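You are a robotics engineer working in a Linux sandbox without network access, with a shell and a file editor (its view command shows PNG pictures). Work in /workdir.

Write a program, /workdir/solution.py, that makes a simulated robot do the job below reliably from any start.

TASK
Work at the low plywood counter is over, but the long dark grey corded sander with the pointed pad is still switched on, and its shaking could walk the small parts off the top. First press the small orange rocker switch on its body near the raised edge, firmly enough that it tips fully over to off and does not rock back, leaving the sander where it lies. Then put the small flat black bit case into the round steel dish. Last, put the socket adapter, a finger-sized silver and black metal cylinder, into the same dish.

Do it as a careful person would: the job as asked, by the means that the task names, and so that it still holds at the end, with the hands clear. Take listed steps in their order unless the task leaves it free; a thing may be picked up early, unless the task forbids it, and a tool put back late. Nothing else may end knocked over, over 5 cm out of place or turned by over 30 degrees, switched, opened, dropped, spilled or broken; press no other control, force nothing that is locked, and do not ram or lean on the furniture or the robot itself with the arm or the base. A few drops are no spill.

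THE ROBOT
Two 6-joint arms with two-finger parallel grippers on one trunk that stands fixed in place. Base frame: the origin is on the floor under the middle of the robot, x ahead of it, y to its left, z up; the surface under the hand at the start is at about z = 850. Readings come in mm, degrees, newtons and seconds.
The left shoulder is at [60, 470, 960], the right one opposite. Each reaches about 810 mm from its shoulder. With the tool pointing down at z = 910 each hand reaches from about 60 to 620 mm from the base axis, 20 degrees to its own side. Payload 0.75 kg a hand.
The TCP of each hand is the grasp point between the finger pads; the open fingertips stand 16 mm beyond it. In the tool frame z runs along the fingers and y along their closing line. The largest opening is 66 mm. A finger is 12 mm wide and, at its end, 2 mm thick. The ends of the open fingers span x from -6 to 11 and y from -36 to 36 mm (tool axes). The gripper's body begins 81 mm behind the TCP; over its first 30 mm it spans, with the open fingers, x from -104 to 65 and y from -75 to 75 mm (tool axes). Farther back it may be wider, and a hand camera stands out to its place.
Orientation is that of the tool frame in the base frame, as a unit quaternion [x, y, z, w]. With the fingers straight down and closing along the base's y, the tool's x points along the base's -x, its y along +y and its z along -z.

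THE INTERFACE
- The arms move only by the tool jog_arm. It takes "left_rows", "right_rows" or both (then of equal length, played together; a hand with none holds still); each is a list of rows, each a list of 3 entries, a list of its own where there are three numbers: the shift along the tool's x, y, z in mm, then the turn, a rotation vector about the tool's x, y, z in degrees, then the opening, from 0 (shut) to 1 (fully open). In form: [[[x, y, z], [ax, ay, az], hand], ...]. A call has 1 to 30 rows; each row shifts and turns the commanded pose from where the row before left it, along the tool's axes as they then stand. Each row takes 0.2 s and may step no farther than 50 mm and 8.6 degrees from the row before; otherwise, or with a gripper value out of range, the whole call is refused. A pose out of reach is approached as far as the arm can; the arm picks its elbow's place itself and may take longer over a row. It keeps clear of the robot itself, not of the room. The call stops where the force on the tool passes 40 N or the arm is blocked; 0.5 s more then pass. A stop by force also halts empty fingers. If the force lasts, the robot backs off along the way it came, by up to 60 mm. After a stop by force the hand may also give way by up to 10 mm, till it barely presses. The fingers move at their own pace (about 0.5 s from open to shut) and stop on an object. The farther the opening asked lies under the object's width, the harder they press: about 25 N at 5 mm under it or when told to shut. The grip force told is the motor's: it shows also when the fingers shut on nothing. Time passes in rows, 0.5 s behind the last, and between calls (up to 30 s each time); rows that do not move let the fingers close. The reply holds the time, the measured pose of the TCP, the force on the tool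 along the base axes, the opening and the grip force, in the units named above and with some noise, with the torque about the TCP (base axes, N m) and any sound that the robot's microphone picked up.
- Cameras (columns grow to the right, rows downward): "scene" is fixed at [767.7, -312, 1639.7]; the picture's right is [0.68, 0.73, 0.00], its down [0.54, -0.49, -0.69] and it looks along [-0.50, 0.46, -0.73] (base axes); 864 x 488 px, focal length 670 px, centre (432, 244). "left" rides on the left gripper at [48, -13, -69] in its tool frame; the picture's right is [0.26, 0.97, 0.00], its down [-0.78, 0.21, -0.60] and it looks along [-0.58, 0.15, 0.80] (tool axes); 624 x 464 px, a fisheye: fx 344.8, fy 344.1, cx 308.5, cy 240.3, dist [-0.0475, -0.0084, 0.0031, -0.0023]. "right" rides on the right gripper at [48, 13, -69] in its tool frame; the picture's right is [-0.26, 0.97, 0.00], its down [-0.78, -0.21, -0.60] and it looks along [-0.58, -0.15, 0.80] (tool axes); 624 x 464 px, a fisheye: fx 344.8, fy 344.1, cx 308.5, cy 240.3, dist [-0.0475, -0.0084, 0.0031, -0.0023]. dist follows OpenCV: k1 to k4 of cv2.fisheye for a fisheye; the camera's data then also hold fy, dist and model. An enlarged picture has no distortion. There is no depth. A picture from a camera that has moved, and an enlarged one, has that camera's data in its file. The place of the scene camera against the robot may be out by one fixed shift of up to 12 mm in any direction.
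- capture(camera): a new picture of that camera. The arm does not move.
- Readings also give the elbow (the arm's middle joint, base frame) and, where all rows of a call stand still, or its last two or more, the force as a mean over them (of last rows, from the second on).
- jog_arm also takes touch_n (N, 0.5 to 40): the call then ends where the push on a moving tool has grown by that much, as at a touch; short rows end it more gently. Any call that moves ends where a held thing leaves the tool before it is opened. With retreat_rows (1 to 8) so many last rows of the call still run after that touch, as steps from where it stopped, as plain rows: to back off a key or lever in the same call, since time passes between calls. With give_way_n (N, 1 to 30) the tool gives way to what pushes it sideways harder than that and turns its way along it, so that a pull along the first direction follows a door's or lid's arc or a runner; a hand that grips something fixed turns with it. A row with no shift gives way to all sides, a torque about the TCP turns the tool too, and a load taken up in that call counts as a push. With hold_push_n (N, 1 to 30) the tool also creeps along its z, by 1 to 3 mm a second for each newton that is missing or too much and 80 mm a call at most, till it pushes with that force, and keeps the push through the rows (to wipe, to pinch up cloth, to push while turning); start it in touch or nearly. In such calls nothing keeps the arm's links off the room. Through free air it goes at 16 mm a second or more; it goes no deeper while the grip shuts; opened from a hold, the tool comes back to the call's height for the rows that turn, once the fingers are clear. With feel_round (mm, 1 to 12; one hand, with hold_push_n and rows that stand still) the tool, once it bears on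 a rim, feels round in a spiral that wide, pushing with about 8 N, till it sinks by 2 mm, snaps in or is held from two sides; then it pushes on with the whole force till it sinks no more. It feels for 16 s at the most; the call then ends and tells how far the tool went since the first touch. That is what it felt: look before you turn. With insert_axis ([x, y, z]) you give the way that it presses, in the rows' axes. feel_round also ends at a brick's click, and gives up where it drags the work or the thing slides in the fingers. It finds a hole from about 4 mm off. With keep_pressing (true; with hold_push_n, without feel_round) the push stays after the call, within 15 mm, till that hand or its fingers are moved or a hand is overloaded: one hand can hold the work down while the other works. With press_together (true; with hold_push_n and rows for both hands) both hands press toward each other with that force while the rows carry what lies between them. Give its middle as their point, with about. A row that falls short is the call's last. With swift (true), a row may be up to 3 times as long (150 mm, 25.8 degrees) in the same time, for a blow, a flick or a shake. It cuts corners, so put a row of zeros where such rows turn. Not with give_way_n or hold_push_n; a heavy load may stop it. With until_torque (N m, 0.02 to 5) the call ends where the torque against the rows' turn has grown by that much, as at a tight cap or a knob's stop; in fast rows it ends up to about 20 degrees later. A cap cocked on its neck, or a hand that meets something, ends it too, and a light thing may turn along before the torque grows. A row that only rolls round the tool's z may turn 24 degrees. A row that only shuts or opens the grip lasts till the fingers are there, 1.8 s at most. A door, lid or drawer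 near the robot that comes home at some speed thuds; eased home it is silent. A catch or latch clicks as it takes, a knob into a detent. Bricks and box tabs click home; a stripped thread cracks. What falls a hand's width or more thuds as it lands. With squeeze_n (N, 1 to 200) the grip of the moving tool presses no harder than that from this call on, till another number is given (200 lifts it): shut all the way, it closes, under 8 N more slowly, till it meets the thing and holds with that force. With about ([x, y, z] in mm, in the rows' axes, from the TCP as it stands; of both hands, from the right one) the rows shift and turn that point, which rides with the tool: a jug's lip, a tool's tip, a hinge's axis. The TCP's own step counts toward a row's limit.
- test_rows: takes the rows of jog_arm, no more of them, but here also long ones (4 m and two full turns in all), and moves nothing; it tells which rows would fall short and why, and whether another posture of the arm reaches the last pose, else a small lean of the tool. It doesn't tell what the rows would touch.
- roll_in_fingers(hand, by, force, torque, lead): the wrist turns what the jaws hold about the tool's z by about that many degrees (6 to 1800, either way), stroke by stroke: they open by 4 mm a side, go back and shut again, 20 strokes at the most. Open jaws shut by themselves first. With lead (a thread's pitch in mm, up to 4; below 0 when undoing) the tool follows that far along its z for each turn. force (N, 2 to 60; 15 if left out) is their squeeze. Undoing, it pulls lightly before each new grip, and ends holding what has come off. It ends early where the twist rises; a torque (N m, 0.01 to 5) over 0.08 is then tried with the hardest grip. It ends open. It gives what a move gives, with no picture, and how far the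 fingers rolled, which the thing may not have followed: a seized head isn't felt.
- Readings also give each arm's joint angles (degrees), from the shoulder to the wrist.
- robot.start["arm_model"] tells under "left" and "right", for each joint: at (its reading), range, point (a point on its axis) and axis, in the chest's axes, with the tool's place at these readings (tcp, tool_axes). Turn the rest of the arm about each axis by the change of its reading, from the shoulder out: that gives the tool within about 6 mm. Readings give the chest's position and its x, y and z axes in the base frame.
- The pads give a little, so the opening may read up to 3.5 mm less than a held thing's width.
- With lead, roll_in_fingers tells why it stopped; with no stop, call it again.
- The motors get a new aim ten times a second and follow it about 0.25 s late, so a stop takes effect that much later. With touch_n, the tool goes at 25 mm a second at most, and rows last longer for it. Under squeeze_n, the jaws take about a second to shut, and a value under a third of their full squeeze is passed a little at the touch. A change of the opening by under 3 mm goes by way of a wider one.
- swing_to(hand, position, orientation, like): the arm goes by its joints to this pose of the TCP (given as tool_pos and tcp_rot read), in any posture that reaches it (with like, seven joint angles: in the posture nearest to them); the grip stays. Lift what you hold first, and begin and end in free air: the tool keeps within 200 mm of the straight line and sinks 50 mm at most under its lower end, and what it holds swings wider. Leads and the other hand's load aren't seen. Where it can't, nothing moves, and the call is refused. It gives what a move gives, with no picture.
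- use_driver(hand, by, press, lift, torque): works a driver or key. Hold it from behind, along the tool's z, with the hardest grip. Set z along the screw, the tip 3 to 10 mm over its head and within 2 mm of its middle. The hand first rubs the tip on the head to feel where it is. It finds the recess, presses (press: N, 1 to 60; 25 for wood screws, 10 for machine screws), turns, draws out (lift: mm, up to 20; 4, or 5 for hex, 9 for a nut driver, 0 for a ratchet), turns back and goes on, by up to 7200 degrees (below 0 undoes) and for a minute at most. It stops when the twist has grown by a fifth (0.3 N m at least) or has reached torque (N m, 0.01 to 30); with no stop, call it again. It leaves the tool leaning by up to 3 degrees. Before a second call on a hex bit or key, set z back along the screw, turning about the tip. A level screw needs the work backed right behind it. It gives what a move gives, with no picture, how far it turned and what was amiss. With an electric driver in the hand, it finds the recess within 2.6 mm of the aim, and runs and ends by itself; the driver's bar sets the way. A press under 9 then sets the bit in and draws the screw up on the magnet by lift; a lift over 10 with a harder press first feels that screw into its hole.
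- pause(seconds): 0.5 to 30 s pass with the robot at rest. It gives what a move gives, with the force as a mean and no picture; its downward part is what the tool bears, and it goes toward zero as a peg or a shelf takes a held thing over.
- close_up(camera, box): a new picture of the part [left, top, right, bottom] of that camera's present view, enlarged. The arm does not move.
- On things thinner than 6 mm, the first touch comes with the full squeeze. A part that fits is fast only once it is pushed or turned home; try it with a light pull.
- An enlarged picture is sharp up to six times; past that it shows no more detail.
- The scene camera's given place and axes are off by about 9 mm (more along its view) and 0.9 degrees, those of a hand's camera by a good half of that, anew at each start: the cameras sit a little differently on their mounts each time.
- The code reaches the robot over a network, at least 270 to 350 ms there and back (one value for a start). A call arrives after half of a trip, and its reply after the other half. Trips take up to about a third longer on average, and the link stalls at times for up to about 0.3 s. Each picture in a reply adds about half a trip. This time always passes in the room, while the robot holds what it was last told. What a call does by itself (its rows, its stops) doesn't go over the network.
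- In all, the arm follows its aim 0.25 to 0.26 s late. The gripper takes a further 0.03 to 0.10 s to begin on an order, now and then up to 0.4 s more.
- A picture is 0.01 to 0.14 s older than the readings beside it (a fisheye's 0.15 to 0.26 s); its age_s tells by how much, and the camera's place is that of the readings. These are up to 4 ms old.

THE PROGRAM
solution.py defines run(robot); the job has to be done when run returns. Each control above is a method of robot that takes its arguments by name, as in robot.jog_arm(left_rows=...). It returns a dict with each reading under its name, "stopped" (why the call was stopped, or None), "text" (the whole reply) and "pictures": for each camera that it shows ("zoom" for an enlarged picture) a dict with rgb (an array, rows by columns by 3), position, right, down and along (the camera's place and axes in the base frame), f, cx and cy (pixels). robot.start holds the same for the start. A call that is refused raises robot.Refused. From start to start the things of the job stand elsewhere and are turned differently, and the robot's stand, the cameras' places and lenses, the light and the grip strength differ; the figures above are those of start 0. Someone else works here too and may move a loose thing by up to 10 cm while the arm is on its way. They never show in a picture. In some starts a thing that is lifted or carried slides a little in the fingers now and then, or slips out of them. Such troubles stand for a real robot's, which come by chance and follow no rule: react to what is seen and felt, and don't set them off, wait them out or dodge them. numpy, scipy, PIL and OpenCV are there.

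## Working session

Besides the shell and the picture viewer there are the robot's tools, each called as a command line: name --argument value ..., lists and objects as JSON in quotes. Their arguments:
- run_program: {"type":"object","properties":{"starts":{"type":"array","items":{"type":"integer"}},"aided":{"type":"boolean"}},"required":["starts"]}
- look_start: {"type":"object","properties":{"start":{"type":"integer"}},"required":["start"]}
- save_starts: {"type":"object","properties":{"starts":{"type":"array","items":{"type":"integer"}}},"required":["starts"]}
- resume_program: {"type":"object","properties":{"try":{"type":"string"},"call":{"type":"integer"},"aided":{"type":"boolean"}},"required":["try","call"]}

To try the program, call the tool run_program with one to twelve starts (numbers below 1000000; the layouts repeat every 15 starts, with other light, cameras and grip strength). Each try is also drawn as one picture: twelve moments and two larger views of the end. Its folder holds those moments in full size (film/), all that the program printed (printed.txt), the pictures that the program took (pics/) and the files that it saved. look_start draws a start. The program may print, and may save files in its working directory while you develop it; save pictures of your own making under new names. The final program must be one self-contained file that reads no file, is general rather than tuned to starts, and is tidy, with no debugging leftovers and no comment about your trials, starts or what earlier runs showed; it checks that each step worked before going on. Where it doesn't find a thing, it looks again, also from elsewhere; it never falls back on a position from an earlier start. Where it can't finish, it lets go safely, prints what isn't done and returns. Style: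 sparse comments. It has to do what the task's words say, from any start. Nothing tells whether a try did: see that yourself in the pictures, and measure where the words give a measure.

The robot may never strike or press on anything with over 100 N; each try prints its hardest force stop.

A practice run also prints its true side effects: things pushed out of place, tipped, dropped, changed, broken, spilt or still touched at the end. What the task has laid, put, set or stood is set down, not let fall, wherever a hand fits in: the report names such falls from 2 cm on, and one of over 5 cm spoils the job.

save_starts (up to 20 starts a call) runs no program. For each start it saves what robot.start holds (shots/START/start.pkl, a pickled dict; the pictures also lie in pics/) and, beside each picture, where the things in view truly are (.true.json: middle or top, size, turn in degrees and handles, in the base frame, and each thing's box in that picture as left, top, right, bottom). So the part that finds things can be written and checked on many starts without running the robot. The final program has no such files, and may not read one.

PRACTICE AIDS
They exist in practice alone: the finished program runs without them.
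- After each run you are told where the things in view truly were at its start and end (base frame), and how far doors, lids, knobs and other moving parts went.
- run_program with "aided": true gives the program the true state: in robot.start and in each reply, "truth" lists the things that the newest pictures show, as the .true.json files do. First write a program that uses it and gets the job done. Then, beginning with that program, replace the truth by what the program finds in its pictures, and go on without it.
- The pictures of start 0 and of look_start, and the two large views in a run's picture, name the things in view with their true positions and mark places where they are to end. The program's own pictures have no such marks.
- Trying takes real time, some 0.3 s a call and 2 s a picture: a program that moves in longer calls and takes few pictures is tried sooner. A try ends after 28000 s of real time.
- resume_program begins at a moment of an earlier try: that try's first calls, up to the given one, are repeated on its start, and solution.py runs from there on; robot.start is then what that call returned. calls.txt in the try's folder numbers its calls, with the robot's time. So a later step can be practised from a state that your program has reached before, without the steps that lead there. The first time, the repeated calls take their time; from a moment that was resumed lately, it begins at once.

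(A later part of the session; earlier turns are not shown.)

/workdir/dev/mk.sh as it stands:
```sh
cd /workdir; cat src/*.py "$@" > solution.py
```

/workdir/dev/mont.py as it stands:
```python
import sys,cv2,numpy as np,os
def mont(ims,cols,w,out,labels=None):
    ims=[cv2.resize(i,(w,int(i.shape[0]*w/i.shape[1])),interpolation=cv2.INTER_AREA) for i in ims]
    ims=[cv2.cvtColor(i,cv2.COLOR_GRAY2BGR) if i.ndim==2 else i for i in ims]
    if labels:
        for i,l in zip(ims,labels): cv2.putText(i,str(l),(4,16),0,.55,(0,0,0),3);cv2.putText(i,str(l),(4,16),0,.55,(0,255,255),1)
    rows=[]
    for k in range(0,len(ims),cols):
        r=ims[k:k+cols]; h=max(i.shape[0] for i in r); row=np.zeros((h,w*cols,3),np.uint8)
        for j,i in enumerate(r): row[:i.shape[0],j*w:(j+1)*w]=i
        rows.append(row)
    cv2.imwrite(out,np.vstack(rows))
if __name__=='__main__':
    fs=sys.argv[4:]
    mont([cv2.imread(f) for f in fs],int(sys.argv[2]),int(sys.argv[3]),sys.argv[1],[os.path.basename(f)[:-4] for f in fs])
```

run_program --starts '[100,101,102,103,104,105,106,107,108,109,110,111]'

```text
start 100: the program ran to its end; ended at 195 s after 116 calls; force stops 0; side effects: none; picture: runs/018_start100/film.png
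truly, at the start (base frame, mm): detail sander switch middle [530.0, 270.0, 899.0], turned to 30.0 degrees (shut 0.0, open 30.0); bit case middle [529.0, 38.0, 858.0], turned 102.0 degrees; steel parts dish middle [304.0, 185.0, 871.0], turned 75.0 degrees; socket adapter middle [312.0, -57.0, 861.0], turned -13.0 degrees; detail sander middle [500.0, 265.0, 883.0], turned -90.0 degrees; digital level power button middle [495.0, -220.0, 906.0], slid to -0.0 (shut 0.0, open 4.0); laser measure power button middle [570.0, -209.0, 884.0], slid to -0.0 (shut 0.0, open 4.0); digital level middle [495.0, -297.0, 875.0], turned -90.0 degrees; laser measure measure button middle [570.0, -233.0, 884.0], slid to -0.0 (shut 0.0, open 4.0); laser measure middle [570.0, -247.0, 864.0], turned -90.0 degrees; moisture meter power button middle [650.0, -205.0, 882.0], slid to -0.0 (shut 0.0, open 4.0)
truly, at the end (base frame, mm): detail sander switch middle [533.0, 270.0, 894.0], turned to 0.1 degrees (shut 0.0, open 30.0); bit case middle [294.0, 195.0, 872.0], turned 69.0 degrees; steel parts dish middle [304.0, 185.0, 871.0], turned 76.0 degrees; socket adapter middle [337.0, 176.0, 874.0], turned -109.0 degrees; pine cleat first screw middle [520.0, -625.0, 900.0], slid to 0.0 (shut 0.0, open 20.0); pine cleat middle [520.0, -660.0, 869.0], turned -90.0 degrees; pine cleat second screw middle [520.0, -695.0, 900.0], slid to 0.0 (shut 0.0, open 20.0); digital level middle [495.0, -297.0, 875.0], turned -90.0 degrees; detail sander middle [500.0, 265.0, 883.0], turned -90.0 degrees; digital level power button middle [495.0, -220.0, 906.0], slid to -0.0 (shut 0.0, open 4.0); old batten middle [610.0, -660.0, 869.0], turned -90.0 degrees; laser measure middle [570.0, -247.0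, 864.0], turned -90.0 degrees; laser measure measure button middle [570.0, -233.0, 884.0], slid to -0.0 (shut 0.0, open 4.0); laser measure power button middle [570.0, -209.0, 884.0], slid to -0.0 (shut 0.0, open 4.0)
truly, parts that move: detail sander switch turns from 0 (shut) to 30 (open) degrees: 30 at the start, 0.1 to 30 on the way, 0.1 at the end; digital level power button slides from 0 (shut) to 4 (open) mm: -0 at the start, -0 to -0 on the way, -0 at the end; laser measure power button slides from 0 (shut) to 4 (open) mm: -0 at the start, -0 to -0 on the way, -0 at the end; laser measure measure button slides from 0 (shut) to 4 (open) mm: -0 at the start, -0 to -0 on the way, -0 at the end; moisture meter power button slides from 0 (shut) to 4 (open) mm: -0 at the start, -0 to -0 on the way, -0 at the end; pine cleat first screw slides from 0 (shut) to 20 (open) mm: 0 at the start, 0 to 0 on the way, 0 at the end; pine cleat second screw slides from 0 (shut) to 20 (open) mm: 0 at the start, 0 to 0 on the way, 0 at the end
Done.

start 101: the program ran to its end; ended at 180 s after 107 calls; force stops 0; side effects: none; picture: runs/018_start101/film.png
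truly, at the start (base frame, mm): detail sander switch middle [530.0, 170.0, 899.0], turned to 30.0 degrees (shut 0.0, open 30.0); bit case middle [427.0, -191.0, 858.0], turned 33.0 degrees; steel parts dish middle [341.0, -11.0, 871.0], turned 45.0 degrees; socket adapter middle [380.0, -282.0, 861.0], turned -48.0 degrees; digital level power button middle [527.0, -373.0, 906.0], slid to -0.0 (shut 0.0, open 4.0); laser measure power button middle [602.0, -362.0, 884.0], slid to -0.0 (shut 0.0, open 4.0); digital level middle [527.0, -450.0, 875.0], turned -90.0 degrees; laser measure measure button middle [602.0, -386.0, 884.0], slid to -0.0 (shut 0.0, open 4.0)
truly, at the end (base frame, mm): detail sander switch middle [533.0, 170.0, 894.0], turned to 0.1 degrees (shut 0.0, open 30.0); bit case middle [327.0, -19.0, 872.0], turned 127.0 degrees; steel parts dish middle [342.0, -10.0, 871.0], turned 46.0 degrees; socket adapter middle [364.0, 11.0, 874.0], turned 129.0 degrees; digital level middle [527.0, -450.0, 875.0], turned -90.0 degrees; digital level power button middle [527.0, -373.0, 906.0], slid to -0.0 (shut 0.0, open 4.0); pine cleat middle [520.0, -760.0, 869.0], turned -90.0 degrees; laser measure measure button middle [602.0, -386.0, 884.0], slid to -0.0 (shut 0.0, open 4.0); laser measure middle [602.0, -400.0, 864.0], turned -90.0 degrees; pine cleat second screw middle [520.0, -795.0, 900.0], slid to 0.0 (shut 0.0, open 20.0); laser measure power button middle [602.0, -362.0, 884.0], slid to -0.0 (shut 0.0, open 4.0); old batten middle [610.0, -760.0, 869.0], turned -90.0 degrees; detail sander middle [500.0, 165.0, 883.0], turned -90.0 degrees; moisture meter middle [682.0, -406.0, 863.0], turned -90.0 degrees
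truly, parts that move: detail sander switch turns from 0 (shut) to 30 (open) degrees: 30 at the start, 0.1 to 30 on the way, 0.1 at the end; digital level power button slides from 0 (shut) to 4 (open) mm: -0 at the start, -0 to -0 on the way, -0 at the end; laser measure power button slides from 0 (shut) to 4 (open) mm: -0 at the start, -0 to -0 on the way, -0 at the end; laser measure measure button slides from 0 (shut) to 4 (open) mm: -0 at the start, -0 to -0 on the way, -0 at the end; pine cleat first screw slides from 0 (shut) to 20 (open) mm: 0 at the start, 0 to 0 on the way, 0 at the end; pine cleat second screw slides from 0 (shut) to 20 (open) mm: 0 at the start, 0 to 0 on the way, 0 at the end; moisture meter power button slides from 0 (shut) to 4 (open) mm: -0 at the start, -0 to -0 on the way, -0 at the end
Setback: the bit case has moved
Done.

start 102: the program ran to its end; ended at 163 s after 101 calls; force stops 0; side effects: none; picture: runs/018_start102/film.png
truly, at the start (base frame, mm): detail sander switch middle [531.0, 220.0, 899.0], turned to 30.0 degrees (shut 0.0, open 30.0); bit case middle [401.0, -176.0, 858.0], turned 21.0 degrees; steel parts dish middle [331.0, 93.0, 871.0], turned -160.0 degrees; socket adapter middle [248.0, -189.0, 861.0], turned 98.0 degrees; detail sander middle [500.0, 215.0, 883.0], turned -90.0 degrees; digital level power button middle [495.0, -375.0, 906.0], slid to -0.0 (shut 0.0, open 4.0)
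truly, at the end (base frame, mm): detail sander switch middle [533.0, 220.0, 894.0], turned to 0.1 degrees (shut 0.0, open 30.0); bit case middle [318.0, 102.0, 872.0], turned 62.0 degrees; steel parts dish middle [331.0, 93.0, 871.0], turned -159.0 degrees; socket adapter middle [361.0, 73.0, 874.0], turned 62.0 degrees; digital level middle [495.0, -452.0, 875.0], turned -90.0 degrees; pine cleat first screw middle [520.0, -675.0, 900.0], slid to 0.0 (shut 0.0, open 20.0); pine cleat middle [520.0, -710.0, 869.0], turned -90.0 degrees; laser measure middle [570.0, -402.0, 864.0], turned -90.0 degrees; detail sander middle [500.0, 215.0, 883.0], turned -90.0 degrees; old batten middle [610.0, -710.0, 869.0], turned -90.0 degrees; moisture meter middle [650.0, -409.0, 863.0], turned -90.0 degrees
truly, parts that move: detail sander switch turns from 0 (shut) to 30 (open) degrees: 30 at the start, 0.1 to 30 on the way, 0.1 at the end; digital level power button slides from 0 (shut) to 4 (open) mm: -0 at the start, -0 to -0 on the way, -0 at the end; laser measure measure button slides from 0 (shut) to 4 (open) mm: -0 at the start, -0 to -0 on the way, -0 at the end; laser measure power button slides from 0 (shut) to 4 (open) mm: -0 at the start, -0 to -0 on the way, -0 at the end; moisture meter power button slides from 0 (shut) to 4 (open) mm: -0 at the start, -0 to -0 on the way, -0 at the end; screw gun direction switch slides from -4 (shut) to 4 (open) mm: 0 at the start, 0 to 0 on the way, 0 at the end; screw gun trigger slides from 0 (shut) to 7 (open) mm: -0 at the start, -0 to -0 on the way, -0 at the end; pine cleat first screw slides from 0 (shut) to 20 (open) mm: 0 at the start, 0 to 0 on the way, 0 at the end
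Done.

start 103: the program ran to its end; ended at 233 s after 134 calls; force stops 0; side effects: none; picture: runs/018_start103/film.png
truly, at the start (base frame, mm): detail sander switch middle [530.0, 270.0, 899.0], turned to 30.0 degrees (shut 0.0, open 30.0); bit case middle [384.0, -147.0, 858.0], turned -147.0 degrees; steel parts dish middle [277.0, 158.0, 871.0], turned 152.0 degrees; socket adapter middle [297.0, -165.0, 861.0], turned -98.0 degrees; detail sander middle [500.0, 265.0, 883.0], turned -90.0 degrees; digital level power button middle [495.0, -349.0, 906.0], slid to -0.0 (shut 0.0, open 4.0); laser measure power button middle [570.0, -338.0, 884.0], slid to -0.0 (shut 0.0, open 4.0)
truly, at the end (base frame, mm): detail sander switch middle [533.0, 270.0, 894.0], turned to 0.1 degrees (shut 0.0, open 30.0); bit case middle [260.0, 165.0, 872.0], turned -108.0 degrees; steel parts dish middle [277.0, 158.0, 871.0], turned 152.0 degrees; socket adapter middle [304.0, 150.0, 874.0], turned -109.0 degrees; digital level middle [495.0, -426.0, 875.0], turned -90.0 degrees; pine cleat first screw middle [520.0, -625.0, 900.0], slid to 0.0 (shut 0.0, open 20.0); digital level power button middle [495.0, -349.0, 906.0], slid to -0.0 (shut 0.0, open 4.0); pine cleat middle [520.0, -660.0, 869.0], turned -90.0 degrees; pine cleat second screw middle [520.0, -695.0, 900.0], slid to 0.0 (shut 0.0, open 20.0); detail sander middle [500.0, 265.0, 883.0], turned -90.0 degrees; laser measure measure button middle [570.0, -362.0, 884.0], slid to -0.0 (shut 0.0, open 4.0); laser measure middle [570.0, -376.0, 864.0], turned -90.0 degrees; laser measure power button middle [570.0, -338.0, 884.0], slid to -0.0 (shut 0.0, open 4.0); old batten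 middle [610.0, -660.0, 869.0], turned -90.0 degrees; moisture meter middle [650.0, -382.0, 863.0], turned -90.0 degrees; moisture meter power button middle [650.0, -334.0, 882.0], slid to -0.0 (shut 0.0, open 4.0)
truly, parts that move: detail sander switch turns from 0 (shut) to 30 (open) degrees: 30 at the start, 0.1 to 30 on the way, 0.1 at the end; digital level power button slides from 0 (shut) to 4 (open) mm: -0 at the start, -0 to -0 on the way, -0 at the end; laser measure power button slides from 0 (shut) to 4 (open) mm: -0 at the start, -0 to -0 on the way, -0 at the end; laser measure measure button slides from 0 (shut) to 4 (open) mm: -0 at the start, -0 to -0 on the way, -0 at the end; moisture meter power button slides from 0 (shut) to 4 (open) mm: -0 at the start, -0 to -0 on the way, -0 at the end; screw gun trigger slides from 0 (shut) to 7 (open) mm: -0 at the start, -0 to -0 on the way, -0 at the end; pine cleat first screw slides from 0 (shut) to 20 (open) mm: 0 at the start, 0 to 0 on the way, 0 at the end; pine cleat second screw slides from 0 (shut) to 20 (open) mm: 0 at the start, 0 to 0 on the way, 0 at the end
Done.

start 104: the program ran to its end; ended at 262 s after 145 calls; force stops 0; side effects: none; picture: runs/018_start104/film.png
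truly, at the start (base frame, mm): detail sander switch middle [581.0, 170.0, 899.0], turned to 30.0 degrees (shut 0.0, open 30.0); bit case middle [400.0, -208.0, 858.0], turned 135.0 degrees; steel parts dish middle [372.0, 101.0, 871.0], turned -160.0 degrees; socket adapter middle [456.0, -93.0, 861.0], turned 39.0 degrees; digital level power button middle [520.0, -373.0, 906.0], slid to -0.0 (shut 0.0, open 4.0)
truly, at the end (base frame, mm): detail sander switch middle [583.0, 170.0, 894.0], turned to -0.0 degrees (shut 0.0, open 30.0); bit case middle [359.0, 107.0, 872.0], turned -117.0 degrees; steel parts dish middle [372.0, 101.0, 871.0], turned -160.0 degrees; socket adapter middle [405.0, 83.0, 874.0], turned 61.0 degrees; digital level middle [520.0, -450.0, 875.0], turned -90.0 degrees; digital level power button middle [520.0, -373.0, 906.0], slid to -0.0 (shut 0.0, open 4.0); laser measure measure button middle [595.0, -386.0, 884.0], slid to -0.0 (shut 0.0, open 4.0); laser measure middle [595.0, -400.0, 864.0], turned -90.0 degrees; laser measure power button middle [595.0, -362.0, 884.0], slid to -0.0 (shut 0.0, open 4.0); pine cleat middle [570.0, -760.0, 869.0], turned -90.0 degrees; moisture meter middle [675.0, -407.0, 863.0], turned -90.0 degrees; moisture meter power button middle [675.0, -359.0, 882.0], slid to -0.0 (shut 0.0, open 4.0)
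truly, parts that move: detail sander switch turns from 0 (shut) to 30 (open) degrees: 30 at the start, -0 to 30 on the way, -0 at the end; digital level power button slides from 0 (shut) to 4 (open) mm: -0 at the start, -0 to -0 on the way, -0 at the end; moisture meter power button slides from 0 (shut) to 4 (open) mm: -0 at the start, -0 to -0 on the way, -0 at the end; laser measure power button slides from 0 (shut) to 4 (open) mm: -0 at the start, -0 to -0 on the way, -0 at the end; laser measure measure button slides from 0 (shut) to 4 (open) mm: -0 at the start, -0 to -0 on the way, -0 at the end; pine cleat first screw slides from 0 (shut) to 20 (open) mm: 0 at the start, 0 to 0 on the way, 0 at the end; pine cleat second screw slides from 0 (shut) to 20 (open) mm: 0 at the start, 0 to 0 on the way, 0 at the end
Setback: the bit case has moved
Done.

start 105: the program ran to its end; ended at 181 s after 105 calls; force stops 0; side effects: none; picture: runs/018_start105/film.png
truly, at the start (base frame, mm): detail sander switch middle [530.0, 220.0, 899.0], turned to 30.0 degrees (shut 0.0, open 30.0); bit case middle [383.0, -48.0, 858.0], turned 164.0 degrees; steel parts dish middle [344.0, 142.0, 871.0], turned 107.0 degrees; socket adapter middle [214.0, -97.0, 861.0], turned -98.0 degrees; detail sander middle [500.0, 215.0, 883.0], turned -90.0 degrees; digital level power button middle [495.0, -277.0, 906.0], slid to -0.0 (shut 0.0, open 4.0); laser measure power button middle [570.0, -266.0, 884.0], slid to -0.0 (shut 0.0, open 4.0); digital level middle [495.0, -354.0, 875.0], turned -90.0 degrees; laser measure measure button middle [570.0, -290.0, 884.0], slid to -0.0 (shut 0.0, open 4.0); laser measure middle [570.0, -304.0, 864.0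], turned -90.0 degrees
truly, at the end (base frame, mm): detail sander switch middle [533.0, 220.0, 894.0], turned to 0.1 degrees (shut 0.0, open 30.0); bit case middle [333.0, 150.0, 872.0], turned 66.0 degrees; steel parts dish middle [344.0, 142.0, 871.0], turned 107.0 degrees; socket adapter middle [376.0, 131.0, 874.0], turned -115.0 degrees; pine cleat first screw middle [520.0, -675.0, 900.0], slid to 0.0 (shut 0.0, open 20.0); digital level middle [495.0, -354.0, 875.0], turned -90.0 degrees; digital level power button middle [495.0, -277.0, 906.0], slid to -0.0 (shut 0.0, open 4.0); pine cleat middle [520.0, -710.0, 869.0], turned -90.0 degrees; detail sander middle [500.0, 215.0, 883.0], turned -90.0 degrees; laser measure measure button middle [570.0, -290.0, 884.0], slid to -0.0 (shut 0.0, open 4.0); laser measure middle [570.0, -304.0, 864.0], turned -90.0 degrees; laser measure power button middle [570.0, -266.0, 884.0], slid to -0.0 (shut 0.0, open 4.0); old batten middle [610.0, -710.0, 869.0], turned -90.0 degrees
truly, parts that move: detail sander switch turns from 0 (shut) to 30 (open) degrees: 30 at the start, 0.1 to 30 on the way, 0.1 at the end; digital level power button slides from 0 (shut) to 4 (open) mm: -0 at the start, -0 to -0 on the way, -0 at the end; laser measure power button slides from 0 (shut) to 4 (open) mm: -0 at the start, -0 to -0 on the way, -0 at the end; laser measure measure button slides from 0 (shut) to 4 (open) mm: -0 at the start, -0 to -0 on the way, -0 at the end; moisture meter power button slides from 0 (shut) to 4 (open) mm: -0 at the start, -0 to -0 on the way, -0 at the end; pine cleat first screw slides from 0 (shut) to 20 (open) mm: 0 at the start, 0 to 0 on the way, 0 at the end
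Setback: the bit case has moved
Done.

start 106: the program ran to its end; ended at 294 s after 172 calls; force stops 0; side effects: none; picture: runs/018_start106/film.png
truly, at the start (base frame, mm): detail sander switch middle [530.0, 220.0, 899.0], turned to 30.0 degrees (shut 0.0, open 30.0); bit case middle [438.0, -104.0, 858.0], turned 165.0 degrees; steel parts dish middle [275.0, 150.0, 871.0], turned 172.0 degrees; socket adapter middle [285.0, -63.0, 861.0], turned -90.0 degrees; detail sander middle [500.0, 215.0, 883.0], turned -90.0 degrees; digital level power button middle [495.0, -275.0, 906.0], slid to -0.0 (shut 0.0, open 4.0); laser measure power button middle [570.0, -264.0, 884.0], slid to -0.0 (shut 0.0, open 4.0); digital level middle [495.0, -352.0, 875.0], turned -90.0 degrees; laser measure measure button middle [570.0, -288.0, 884.0], slid to -0.0 (shut 0.0, open 4.0); laser measure middle [570.0, -302.0, 864.0], turned -90.0 degrees
truly, at the end (base frame, mm): detail sander switch middle [533.0, 220.0, 894.0], turned to -0.0 degrees (shut 0.0, open 30.0); bit case middle [259.0, 155.0, 872.0], turned -108.0 degrees; steel parts dish middle [275.0, 150.0, 871.0], turned 172.0 degrees; socket adapter middle [307.0, 142.0, 874.0], turned -108.0 degrees; pine cleat first screw middle [520.0, -675.0, 900.0], slid to 0.0 (shut 0.0, open 20.0); digital level middle [495.0, -352.0, 875.0], turned -90.0 degrees; pine cleat middle [520.0, -710.0, 869.0], turned -90.0 degrees; pine cleat second screw middle [520.0, -745.0, 900.0], slid to 0.0 (shut 0.0, open 20.0); digital level power button middle [495.0, -275.0, 906.0], slid to -0.0 (shut 0.0, open 4.0); detail sander middle [500.0, 215.0, 883.0], turned -90.0 degrees; laser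 measure measure button middle [570.0, -288.0, 884.0], slid to -0.0 (shut 0.0, open 4.0); laser measure middle [570.0, -302.0, 864.0], turned -90.0 degrees; old batten middle [610.0, -710.0, 869.0], turned -90.0 degrees; laser measure power button middle [570.0, -264.0, 884.0], slid to -0.0 (shut 0.0, open 4.0)
truly, parts that move: detail sander switch turns from 0 (shut) to 30 (open) degrees: 30 at the start, -0 to 30 on the way, -0 at the end; digital level power button slides from 0 (shut) to 4 (open) mm: -0 at the start, -0 to -0 on the way, -0 at the end; laser measure power button slides from 0 (shut) to 4 (open) mm: -0 at the start, -0 to -0 on the way, -0 at the end; laser measure measure button slides from 0 (shut) to 4 (open) mm: -0 at the start, -0 to -0 on the way, -0 at the end; pine cleat first screw slides from 0 (shut) to 20 (open) mm: 0 at the start, 0 to 0 on the way, 0 at the end; pine cleat second screw slides from 0 (shut) to 20 (open) mm: 0 at the start, 0 to 0 on the way, 0 at the end; moisture meter power button slides from 0 (shut) to 4 (open) mm: -0 at the start, -0 to -0 on the way, -0 at the end; screw gun direction switch slides from -4 (shut) to 4 (open) mm: 0 at the start, 0 to 0 on the way, 0 at the end
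Setback: the right arm was stopped in row 7 (right hand): the held thing left the tool; the commanded pose is now the measured one
Setback: the left arm was stopped in row 7 (left hand): the held thing left the tool; the commanded pose is now the measured one
Done.

start 107: the program ran to its end; ended at 177 s after 103 calls; force stops 0; side effects: none; picture: runs/018_start107/film.png
truly, at the start (base frame, mm): detail sander switch middle [530.0, 270.0, 899.0], turned to 30.0 degrees (shut 0.0, open 30.0); bit case middle [546.0, 58.0, 858.0], turned -180.0 degrees; steel parts dish middle [337.0, 171.0, 871.0], turned -40.0 degrees; socket adapter middle [406.0, -20.0, 861.0], turned -15.0 degrees; detail sander middle [500.0, 265.0, 883.0], turned -90.0 degrees; laser measure power button middle [570.0, -222.0, 884.0], slid to -0.0 (shut 0.0, open 4.0); digital level middle [495.0, -311.0, 875.0], turned -90.0 degrees; laser measure middle [570.0, -260.0, 864.0], turned -90.0 degrees
truly, at the end (base frame, mm): detail sander switch middle [533.0, 270.0, 894.0], turned to -0.0 degrees (shut 0.0, open 30.0); bit case middle [321.0, 178.0, 872.0], turned 69.0 degrees; steel parts dish middle [337.0, 171.0, 871.0], turned -40.0 degrees; socket adapter middle [370.0, 160.0, 874.0], turned -112.0 degrees; pine cleat first screw middle [520.0, -625.0, 900.0], slid to 0.0 (shut 0.0, open 20.0); pine cleat middle [520.0, -660.0, 869.0], turned -90.0 degrees; pine cleat second screw middle [520.0, -695.0, 900.0], slid to 0.0 (shut 0.0, open 20.0); digital level middle [495.0, -311.0, 875.0], turned -90.0 degrees; detail sander middle [500.0, 265.0, 883.0], turned -90.0 degrees; digital level power button middle [495.0, -234.0, 906.0], slid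 to -0.0 (shut 0.0, open 4.0); old batten middle [610.0, -660.0, 869.0], turned -90.0 degrees; laser measure middle [570.0, -260.0, 864.0], turned -90.0 degrees; laser measure measure button middle [570.0, -246.0, 884.0], slid to -0.0 (shut 0.0, open 4.0); laser measure power button middle [570.0, -222.0, 884.0], slid to -0.0 (shut 0.0, open 4.0)
truly, parts that move: detail sander switch turns from 0 (shut) to 30 (open) degrees: 30 at the start, -0 to 30 on the way, -0 at the end; laser measure power button slides from 0 (shut) to 4 (open) mm: -0 at the start, -0 to -0 on the way, -0 at the end; digital level power button slides from 0 (shut) to 4 (open) mm: -0 at the start, -0 to -0 on the way, -0 at the end; laser measure measure button slides from 0 (shut) to 4 (open) mm: -0 at the start, -0 to -0 on the way, -0 at the end; moisture meter power button slides from 0 (shut) to 4 (open) mm: -0 at the start, -0 to -0 on the way, -0 at the end; screw gun direction switch slides from -4 (shut) to 4 (open) mm: 0 at the start, 0 to 0 on the way, 0 at the end; pine cleat first screw slides from 0 (shut) to 20 (open) mm: 0 at the start, 0 to 0 on the way, 0 at the end; pine cleat second screw slides from 0 (shut) to 20 (open) mm: 0 at the start, 0 to 0 on the way, 0 at the end
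Done.

start 108: the program ran to its end; ended at 245 s after 145 calls; force stops 0; side effects: none; picture: runs/018_start108/film.png
truly, at the start (base frame, mm): detail sander switch middle [530.0, 270.0, 899.0], turned to 30.0 degrees (shut 0.0, open 30.0); bit case middle [432.0, -183.0, 858.0], turned -140.0 degrees; steel parts dish middle [334.0, 129.0, 871.0], turned 91.0 degrees; socket adapter middle [279.0, -204.0, 861.0], turned 24.0 degrees; detail sander middle [500.0, 265.0, 883.0], turned -90.0 degrees; digital level power button middle [495.0, -327.0, 906.0], slid to -0.0 (shut 0.0, open 4.0); laser measure power button middle [570.0, -316.0, 884.0], slid to -0.0 (shut 0.0, open 4.0); laser measure measure button middle [570.0, -340.0, 884.0], slid to -0.0 (shut 0.0, open 4.0); digital level middle [495.0, -404.0, 875.0], turned -90.0 degrees
truly, at the end (base frame, mm): detail sander switch middle [533.0, 270.0, 894.0], turned to 0.0 degrees (shut 0.0, open 30.0); bit case middle [318.0, 139.0, 872.0], turned -124.0 degrees; steel parts dish middle [334.0, 129.0, 871.0], turned 91.0 degrees; socket adapter middle [359.0, 116.0, 874.0], turned 60.0 degrees; digital level middle [495.0, -404.0, 875.0], turned -90.0 degrees; pine cleat first screw middle [520.0, -625.0, 900.0], slid to 0.0 (shut 0.0, open 20.0); digital level power button middle [495.0, -327.0, 906.0], slid to -0.0 (shut 0.0, open 4.0); pine cleat middle [520.0, -660.0, 869.0], turned -90.0 degrees; pine cleat second screw middle [520.0, -695.0, 900.0], slid to 0.0 (shut 0.0, open 20.0); detail sander middle [500.0, 265.0, 883.0], turned -90.0 degrees; laser measure measure button middle [570.0, -340.0, 884.0], slid to -0.0 (shut 0.0, open 4.0); laser measure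 middle [570.0, -354.0, 864.0], turned -90.0 degrees; laser measure power button middle [570.0, -316.0, 884.0], slid to -0.0 (shut 0.0, open 4.0); old batten middle [610.0, -660.0, 869.0], turned -90.0 degrees; moisture meter middle [650.0, -360.0, 863.0], turned -90.0 degrees; moisture meter power button middle [650.0, -312.0, 882.0], slid to -0.0 (shut 0.0, open 4.0)
truly, parts that move: detail sander switch turns from 0 (shut) to 30 (open) degrees: 30 at the start, 0 to 30 on the way, 0 at the end; digital level power button slides from 0 (shut) to 4 (open) mm: -0 at the start, -0 to -0 on the way, -0 at the end; laser measure power button slides from 0 (shut) to 4 (open) mm: -0 at the start, -0 to -0 on the way, -0 at the end; laser measure measure button slides from 0 (shut) to 4 (open) mm: -0 at the start, -0 to -0 on the way, -0 at the end; moisture meter power button slides from 0 (shut) to 4 (open) mm: -0 at the start, -0 to -0 on the way, -0 at the end; screw gun direction switch slides from -4 (shut) to 4 (open) mm: 0 at the start, 0 to 0 on the way, 0 at the end; screw gun trigger slides from 0 (shut) to 7 (open) mm: -0 at the start, -0 to -0 on the way, -0 at the end; battery pack catch turns from 0 (shut) to 50 (open) degrees: 0 at the start, 0 to 0 on the way, 0 at the end
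Setback: the bit case has moved
Done.

start 109: the program ran to its end; ended at 168 s after 100 calls; force stops 0; side effects: none; picture: runs/018_start109/film.png
truly, at the start (base frame, mm): detail sander switch middle [531.0, 220.0, 899.0], turned to 30.0 degrees (shut 0.0, open 30.0); bit case middle [552.0, -104.0, 858.0], turned -138.0 degrees; steel parts dish middle [350.0, 92.0, 871.0], turned -155.0 degrees; socket adapter middle [320.0, -158.0, 861.0], turned -75.0 degrees; digital level power button middle [527.0, -323.0, 906.0], slid to -0.0 (shut 0.0, open 4.0)
truly, at the end (base frame, mm): detail sander switch middle [533.0, 220.0, 894.0], turned to -0.0 degrees (shut 0.0, open 30.0); bit case middle [334.0, 101.0, 872.0], turned -118.0 degrees; steel parts dish middle [350.0, 92.0, 871.0], turned -155.0 degrees; socket adapter middle [378.0, 75.0, 874.0], turned -118.0 degrees; pine cleat first screw middle [520.0, -675.0, 900.0], slid to 0.0 (shut 0.0, open 20.0); digital level middle [527.0, -400.0, 875.0], turned -90.0 degrees; digital level power button middle [527.0, -323.0, 906.0], slid to -0.0 (shut 0.0, open 4.0); pine cleat middle [520.0, -710.0, 869.0], turned -90.0 degrees; detail sander middle [500.0, 215.0, 883.0], turned -90.0 degrees; laser measure middle [602.0, -350.0, 864.0], turned -90.0 degrees; old batten middle [610.0, -710.0, 869.0], turned -90.0 degrees
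truly, parts that move: detail sander switch turns from 0 (shut) to 30 (open) degrees: 30 at the start, -0 to 30 on the way, -0 at the end; digital level power button slides from 0 (shut) to 4 (open) mm: -0 at the start, -0 to -0 on the way, -0 at the end; laser measure measure button slides from 0 (shut) to 4 (open) mm: -0 at the start, -0 to -0 on the way, -0 at the end; laser measure power button slides from 0 (shut) to 4 (open) mm: -0 at the start, -0 to -0 on the way, -0 at the end; moisture meter power button slides from 0 (shut) to 4 (open) mm: -0 at the start, -0 to -0 on the way, -0 at the end; screw gun direction switch slides from -4 (shut) to 4 (open) mm: 0 at the start, 0 to 0 on the way, 0 at the end; screw gun trigger slides from 0 (shut) to 7 (open) mm: -0 at the start, -0 to -0 on the way, -0 at the end; cordless drill direction switch slides from -4 (shut) to 4 (open) mm: 0 at the start, 0 to 0 on the way, 0 at the end
Done.

start 110: the program ran to its end; ended at 237 s after 143 calls; force stops 0; side effects: none; picture: runs/018_start110/film.png
truly, at the start (base frame, mm): detail sander switch middle [531.0, 170.0, 899.0], turned to 30.0 degrees (shut 0.0, open 30.0); bit case middle [440.0, -68.0, 858.0], turned 24.0 degrees; steel parts dish middle [276.0, 43.0, 871.0], turned -56.0 degrees; socket adapter middle [219.0, -298.0, 861.0], turned -118.0 degrees; detail sander middle [500.0, 165.0, 883.0], turned -90.0 degrees
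truly, at the end (base frame, mm): detail sander switch middle [533.0, 170.0, 894.0], turned to -0.0 degrees (shut 0.0, open 30.0); bit case middle [320.0, -9.0, 872.0], turned 116.0 degrees; steel parts dish middle [306.0, -14.0, 871.0], turned -55.0 degrees; socket adapter middle [279.0, -29.0, 874.0], turned -65.0 degrees; digital level power button middle [495.0, -441.0, 906.0], slid to -0.0 (shut 0.0, open 4.0); digital level middle [495.0, -518.0, 875.0], turned -90.0 degrees; laser measure measure button middle [570.0, -454.0, 884.0], slid to -0.0 (shut 0.0, open 4.0); laser measure power button middle [570.0, -430.0, 884.0], slid to -0.0 (shut 0.0, open 4.0); laser measure middle [570.0, -468.0, 864.0], turned -90.0 degrees; pine cleat middle [520.0, -760.0, 869.0], turned -90.0 degrees; moisture meter power button middle [650.0, -427.0, 882.0], slid to -0.0 (shut 0.0, open 4.0); moisture meter middle [650.0, -475.0, 863.0], turned -90.0 degrees; old batten middle [610.0, -760.0, 869.0], turned -90.0 degrees; detail sander middle [500.0, 165.0, 883.0], turned -90.0 degrees
truly, parts that move: detail sander switch turns from 0 (shut) to 30 (open) degrees: 30 at the start, -0 to 30 on the way, -0 at the end; laser measure power button slides from 0 (shut) to 4 (open) mm: -0 at the start, -0 to -0 on the way, -0 at the end; laser measure measure button slides from 0 (shut) to 4 (open) mm: -0 at the start, -0 to -0 on the way, -0 at the end; moisture meter power button slides from 0 (shut) to 4 (open) mm: -0 at the start, -0 to -0 on the way, -0 at the end; digital level power button slides from 0 (shut) to 4 (open) mm: -0 at the start, -0 to -0 on the way, -0 at the end
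Setback: the bit case catches on something
Done.

start 111: the program ran to its end; ended at 149 s after 95 calls; force stops 0; side effects: none; picture: runs/018_start111/film.png
truly, at the start (base frame, mm): detail sander switch middle [530.0, 270.0, 899.0], turned to 30.0 degrees (shut 0.0, open 30.0); bit case middle [452.0, 36.0, 858.0], turned 127.0 degrees; steel parts dish middle [300.0, 329.0, 871.0], turned 121.0 degrees; socket adapter middle [268.0, 115.0, 861.0], turned -15.0 degrees; pine cleat first screw middle [520.0, -625.0, 900.0], slid to 0.0 (shut 0.0, open 20.0); detail sander middle [500.0, 265.0, 883.0], turned -90.0 degrees; digital level middle [495.0, -269.0, 875.0], turned -90.0 degrees; pine cleat second screw middle [520.0, -695.0, 900.0], slid to 0.0 (shut 0.0, open 20.0); pine cleat middle [520.0, -660.0, 869.0], turned -90.0 degrees; digital level power button middle [495.0, -192.0, 906.0], slid to -0.0 (shut 0.0, open 4.0)
truly, at the end (base frame, mm): detail sander switch middle [533.0, 270.0, 894.0], turned to -0.0 degrees (shut 0.0, open 30.0); bit case middle [290.0, 335.0, 872.0], turned 67.0 degrees; steel parts dish middle [301.0, 329.0, 871.0], turned 121.0 degrees; socket adapter middle [330.0, 319.0, 874.0], turned -114.0 degrees; pine cleat first screw middle [520.0, -625.0, 900.0], slid to 0.0 (shut 0.0, open 20.0); pine cleat middle [520.0, -660.0, 869.0], turned -90.0 degrees; pine cleat second screw middle [520.0, -695.0, 900.0], slid to 0.0 (shut 0.0, open 20.0); detail sander middle [500.0, 265.0, 883.0], turned -90.0 degrees; digital level middle [495.0, -269.0, 875.0], turned -90.0 degrees; old batten middle [610.0, -660.0, 869.0], turned -90.0 degrees; digital level power button middle [495.0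, -192.0, 906.0], slid to -0.0 (shut 0.0, open 4.0); laser measure middle [570.0, -219.0, 864.0], turned -90.0 degrees
truly, parts that move: detail sander switch turns from 0 (shut) to 30 (open) degrees: 30 at the start, -0 to 30 on the way, -0 at the end; pine cleat first screw slides from 0 (shut) to 20 (open) mm: 0 at the start, 0 to 0 on the way, 0 at the end; pine cleat second screw slides from 0 (shut) to 20 (open) mm: 0 at the start, 0 to 0 on the way, 0 at the end; digital level power button slides from 0 (shut) to 4 (open) mm: -0 at the start, -0 to -0 on the way, -0 at the end; laser measure power button slides from 0 (shut) to 4 (open) mm: -0 at the start, -0 to -0 on the way, -0 at the end; laser measure measure button slides from 0 (shut) to 4 (open) mm: -0 at the start, -0 to -0 on the way, -0 at the end; moisture meter power button slides from 0 (shut) to 4 (open) mm: -0 at the start, -0 to -0 on the way, -0 at the end
Done.
```

```bash
cd /workdir; cp solution.py dev/solution_018.py; ls runs/018_start110 runs/018_start110/pics | grep -v json | tr '\n' ' '; echo; sed -n 38,70p runs/018_start110/calls.txt | cut -c1-150
```

```text
runs/018_start110: calls.txt film film.png pics printed.txt solution.py  runs/018_start110/pics: 000_left.png 000_right.png 000_scene.png 001_scene.png 005_scene.png 008_left.png 009_zoom.png 011_left.png 012_zoom.png 015_zoom.png 018_zoom.png 029_zoom.png 036_right.png 038_right.png 041_right.png 043_right.png 044_scene.png 054_right.png 059_scene.png 060_right.png 064_scene.png 065_right.png 092_right.png 095_right.png 097_right.png 099_right.png 100_scene.png 109_right.png 113_scene.png 114_right.png 130_right.png 131_right.png 134_right.png 136_right.png 138_right.png 139_scene.png 150_right.png 153_scene.png 154_right.png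 168_right.png 
38 62.3 s jog_arm
39 63.9 s jog_arm
40 65.4 s jog_arm
41 67.0 s jog_arm
42 69.3 s jog_arm
43 69.6 s capture
44 71.0 s jog_arm
45 74.9 s jog_arm
46 76.1 s jog_arm
47 76.4 s capture
48 77.0 s capture
49 81.7 s jog_arm
50 83.0 s jog_arm
51 83.4 s capture
52 84.0 s capture
53 86.1 s jog_arm
54 87.6 s jog_arm
55 89.0 s jog_arm
56 90.3 s jog_arm
57 91.6 s jog_arm
58 98.2 s jog_arm
59 99.6 s jog_arm
60 101.0 s jog_arm
61 102.5 s jog_arm
62 103.9 s jog_arm
63 105.4 s jog_arm
64 106.9 s jog_arm
65 108.3 s jog_arm
66 109.9 s jog_arm
67 111.3 s jog_arm
68 112.9 s jog_arm
69 114.1 s jog_arm
70 115.5 s jog_arm
```

```bash
cd /workdir/runs/018_start110/pics; python3 /workdir/dev/mont.py /workdir/dev/v.png 3 620 044_scene.png 059_scene.png 064_scene.png 054_right.png 060_right.png 065_right.png 092_right.png 099_right.png 100_scene.png; cd ..; sed -n 71,82p calls.txt | tr '\n' ';'; ls film
```

```text
71 117.1 s jog_arm;72 119.5 s jog_arm;73 122.6 s jog_arm;74 122.9 s capture;75 126.1 s jog_arm;76 126.5 s capture;77 128.8 s jog_arm;78 129.2 s capture;79 131.0 s jog_arm;80 131.4 s capture;81 131.9 s capture;82 133.6 s jog_arm;00_0s.png
01_10s.png
02_31s.png
03_48s.png
04_64s.png
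05_82s.png
06_98s.png
07_126s.png
08_151s.png
09_169s.png
10_207s.png
11_237s.png
```

View /workdir/dev/v.png

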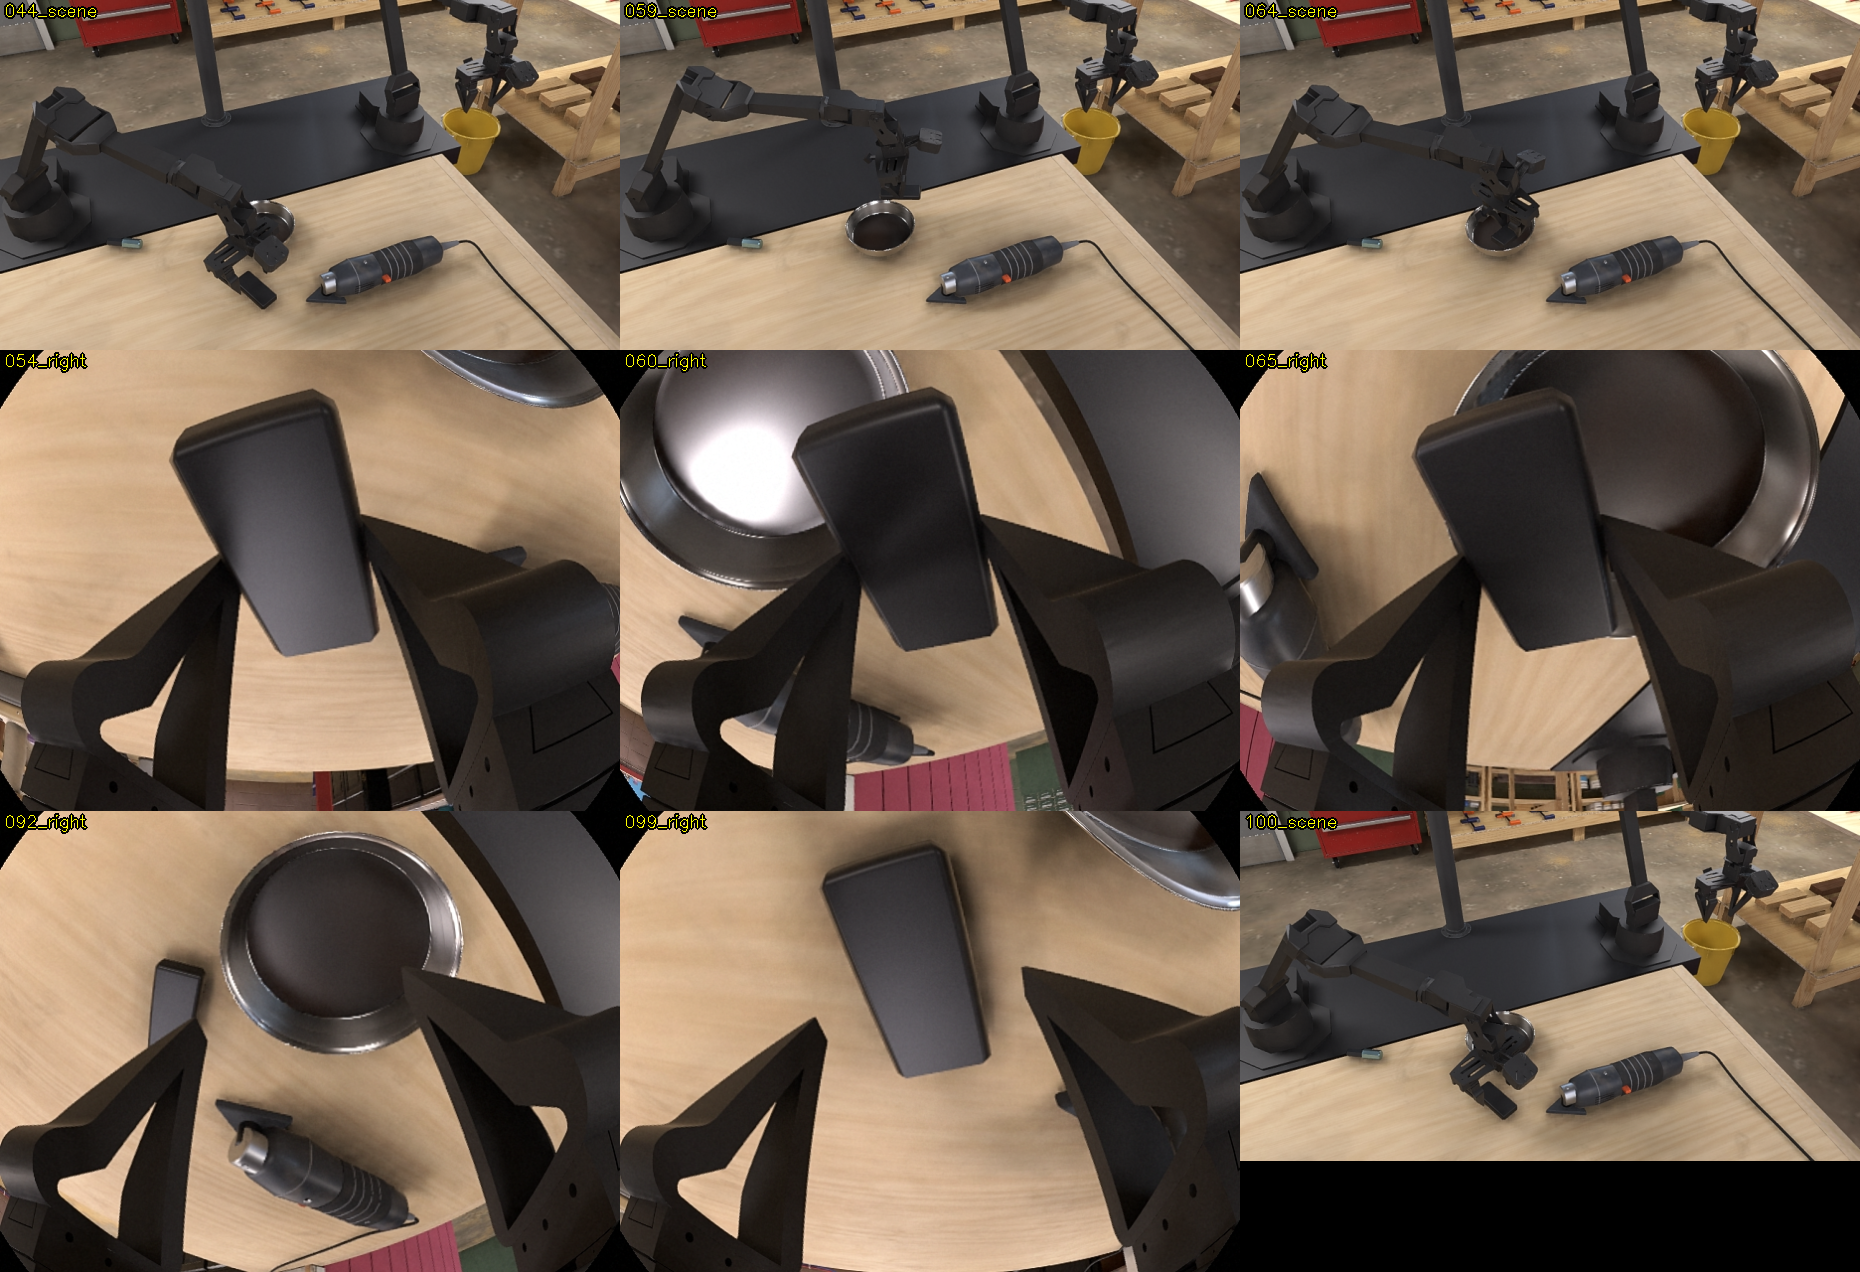

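```bash
cd /workdir; sh dev/mk.sh dev/rec.py
```

```text
(no output)
```

run_program --starts '[110]' --aided true

```text
start 110: the program ran to its end; ended at 165 s after 103 calls; force stops 0; side effects: none; picture: runs/019_start110/film.png
truly, at the start (base frame, mm): detail sander switch middle [531.0, 170.0, 899.0], turned to 30.0 degrees (shut 0.0, open 30.0); bit case middle [440.0, -68.0, 858.0], turned 24.0 degrees; steel parts dish middle [276.0, 43.0, 871.0], turned -56.0 degrees; socket adapter middle [219.0, -298.0, 861.0], turned -118.0 degrees; detail sander middle [500.0, 165.0, 883.0], turned -90.0 degrees
truly, at the end (base frame, mm): detail sander switch middle [533.0, 170.0, 894.0], turned to -0.0 degrees (shut 0.0, open 30.0); bit case middle [261.0, 50.0, 872.0], turned 65.0 degrees; steel parts dish middle [276.0, 43.0, 871.0], turned -56.0 degrees; socket adapter middle [305.0, 29.0, 874.0], turned -116.0 degrees; digital level power button middle [495.0, -441.0, 906.0], slid to -0.0 (shut 0.0, open 4.0); digital level middle [495.0, -518.0, 875.0], turned -90.0 degrees; laser measure measure button middle [570.0, -454.0, 884.0], slid to -0.0 (shut 0.0, open 4.0); laser measure power button middle [570.0, -430.0, 884.0], slid to -0.0 (shut 0.0, open 4.0); laser measure middle [570.0, -468.0, 864.0], turned -90.0 degrees; pine cleat middle [520.0, -760.0, 869.0], turned -90.0 degrees; moisture meter power button middle [650.0, -427.0, 882.0], slid to -0.0 (shut 0.0, open 4.0); moisture meter middle [650.0, -475.0, 863.0], turned -90.0 degrees; old batten middle [610.0, -760.0, 869.0], turned -90.0 degrees; detail sander middle [500.0, 165.0, 883.0], turned -90.0 degrees
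truly, parts that move: detail sander switch turns from 0 (shut) to 30 (open) degrees: 30 at the start, -0 to 30 on the way, -0 at the end; laser measure power button slides from 0 (shut) to 4 (open) mm: -0 at the start, -0 to -0 on the way, -0 at the end; laser measure measure button slides from 0 (shut) to 4 (open) mm: -0 at the start, -0 to -0 on the way, -0 at the end; moisture meter power button slides from 0 (shut) to 4 (open) mm: -0 at the start, -0 to -0 on the way, -0 at the end; digital level power button slides from 0 (shut) to 4 (open) mm: -0 at the start, -0 to -0 on the way, -0 at the end
Done.
```

```bash
cd /workdir; grep -E ' # (sight dish|spot dish|follow|SETBACK|borne|held|tilt right)|TRUE (steel|bit)' runs/019_start110/trace.txt | sh dev/f | cut -c1-110 | head -60; cat dev/fol.py
```

```text
1 # spot dish [292.6 57.5 871. ] -1.32 0.57
1 # spot dish [ 188.5 -433.3 871. ] -0.2 0.14
1 # spot dish [498.4 253.8 871. ] 0.23 0.1
1 # spot dish [552.7 129.7 871. ] 1.21 0.05
4 # spot dish [292.5 57.5 871. ] -0.76 0.55
29 # sight dish [280.4 32.5 867.9] -0.92 0.77 0.89 [ 2.4 0.9 -0. ]
29 # tilt right [ 1.8 -1.8 0. ] [278.2 38.1 869.3]
33 # tilt right [ 1.9 -1.4 -0.1] [442.5 -71.4 855.9]
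36 # spot dish [292.7 57. 871. ] 0.53 0.34
36 # spot dish [406. -43.6 871. ] -0.31 0.23
36 # spot dish [189.1 195.7 871. ] 0.16 0.11
43 TRUE bit case [438.0, -69.0, 921.0] 25.0 1
44 TRUE bit case [439.0, -69.0, 922.0] 25.0 1
44 # held [ 3.5 -0. 8.1] [ 1.7 -0.6 11.3] [ 3.4 0. 11. ] 0.83 0.75 [-0.7 0.9 0. ]
45 TRUE bit case [263.0, 47.0, 928.0] 66.0 1
46 # spot dish [292.5 57.7 871. ] -1.57 0.57
47 # follow [280.3 37.3 868.2] [ 2.1 -0.7 -1. ] 0.82 0.45
48 TRUE bit case [261.0, 47.0, 921.0] 66.0 0
49 TRUE bit case [263.0, 46.0, 915.0] 66.0 0
50 TRUE bit case [263.0, 46.0, 907.0] 66.0 0
51 TRUE bit case [262.0, 46.0, 901.0] 66.0 1
52 TRUE bit case [264.0, 45.0, 892.0] 66.0 0
53 TRUE bit case [262.0, 46.0, 886.0] 66.0 1
54 TRUE bit case [264.0, 47.0, 881.0] 66.0 0
55 TRUE bit case [262.0, 46.0, 873.0] 66.0 0
56 TRUE bit case [262.0, 46.0, 872.0] 66.0 0
57 TRUE bit case [262.0, 47.0, 872.0] 66.0 0
58 TRUE bit case [263.0, 48.0, 872.0] 66.0 0
58 # borne [ 0.3 2.2 -0.2]
60 TRUE bit case [263.0, 49.0, 872.0] 66.0 0
63 # sight dish [278.8 36.8 869.1] -3.16 0.74 0.88 [ 0.3 -0.3 0. ]
63 # tilt right [ 1.7 -1.7 -0.1] [279.4 37.5 869.4]
64 # sight dish [279.4 38. 870. ] -4.5 0.78 0.88 [ 0.4 -0. 0. ]
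64 # tilt right [ 1.9 -2.1 -0.1] [279.4 39.1 870.4]
68 # tilt right [ 2.5 -1.2 -0.1] [ 219.8 -305.4 861.5]
71 # spot dish [293.4 58. 871. ] 0.39 0.53
80 # held [ 9.4 -0.9 14.8] [11.9 0. 9.5] [10.2 0. 9.8] 0.62 0.67 [ 4.7 -2.3 1. ]
84 # spot dish [293.4 58. 871. ] -0.02 0.52
85 # follow [277.3 37.5 870. ] [-2.2 -1.6 -0.4] 0.73 0.46
98 # borne [ 0.9 1.9 -4. ]
99 TRUE bit case [261.0, 50.0, 872.0] 65.0 0
102 # sight dish [277.1 36.9 869.4] 0.22 0.82 0.89 [ 0.8 -0.9 0. ]
102 # tilt right [ 1.9 -2.2 -0.1] [279.6 38.9 870.4]
from show import *
rng=np.random.default_rng(0); res=[]
for d in sorted(glob.glob('runs/01[34]_*/log.pkl')):
    for n in pickle.load(open(d,'rb'))[1]:
        if n['a'][0]!='follow': continue
        v=view(n); ref=refine(v,DISH,Pose(*n['guess'])); out=[]
        for r in (0,30,50,75,100):
            g=ref.flat+turn(UP*rng.uniform(0,360))@EX*r
            seen=likeliest(refine(v,DISH,g+[x,y,0]) for x,y in product((0,-35,35,70,-70),repeat=2))
            ok=seen.match>(.3 if norm(seen.pos-g.pos)<20 else .42); e=norm(seen.pos-ref.pos)
            res.append((r,ok,e)); out.append(f"{'+' if ok else '-'}{seen.match:.2f}/{e:.0f}")
        if any(ok and e>5 for r,ok,e in res[-5:]): print(d[5:-8],n['i'],f'{ref.match:.2f}',*out)
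res=np.array(res)
for r in (0,30,50,75,100):
    q=res[res[:,0]==r]; print(r,len(q),'right',((q[:,1]>0)&(q[:,2]<10)).sum(),'wrong',((q[:,1]>0)&(q[:,2]>=10)).sum())
```

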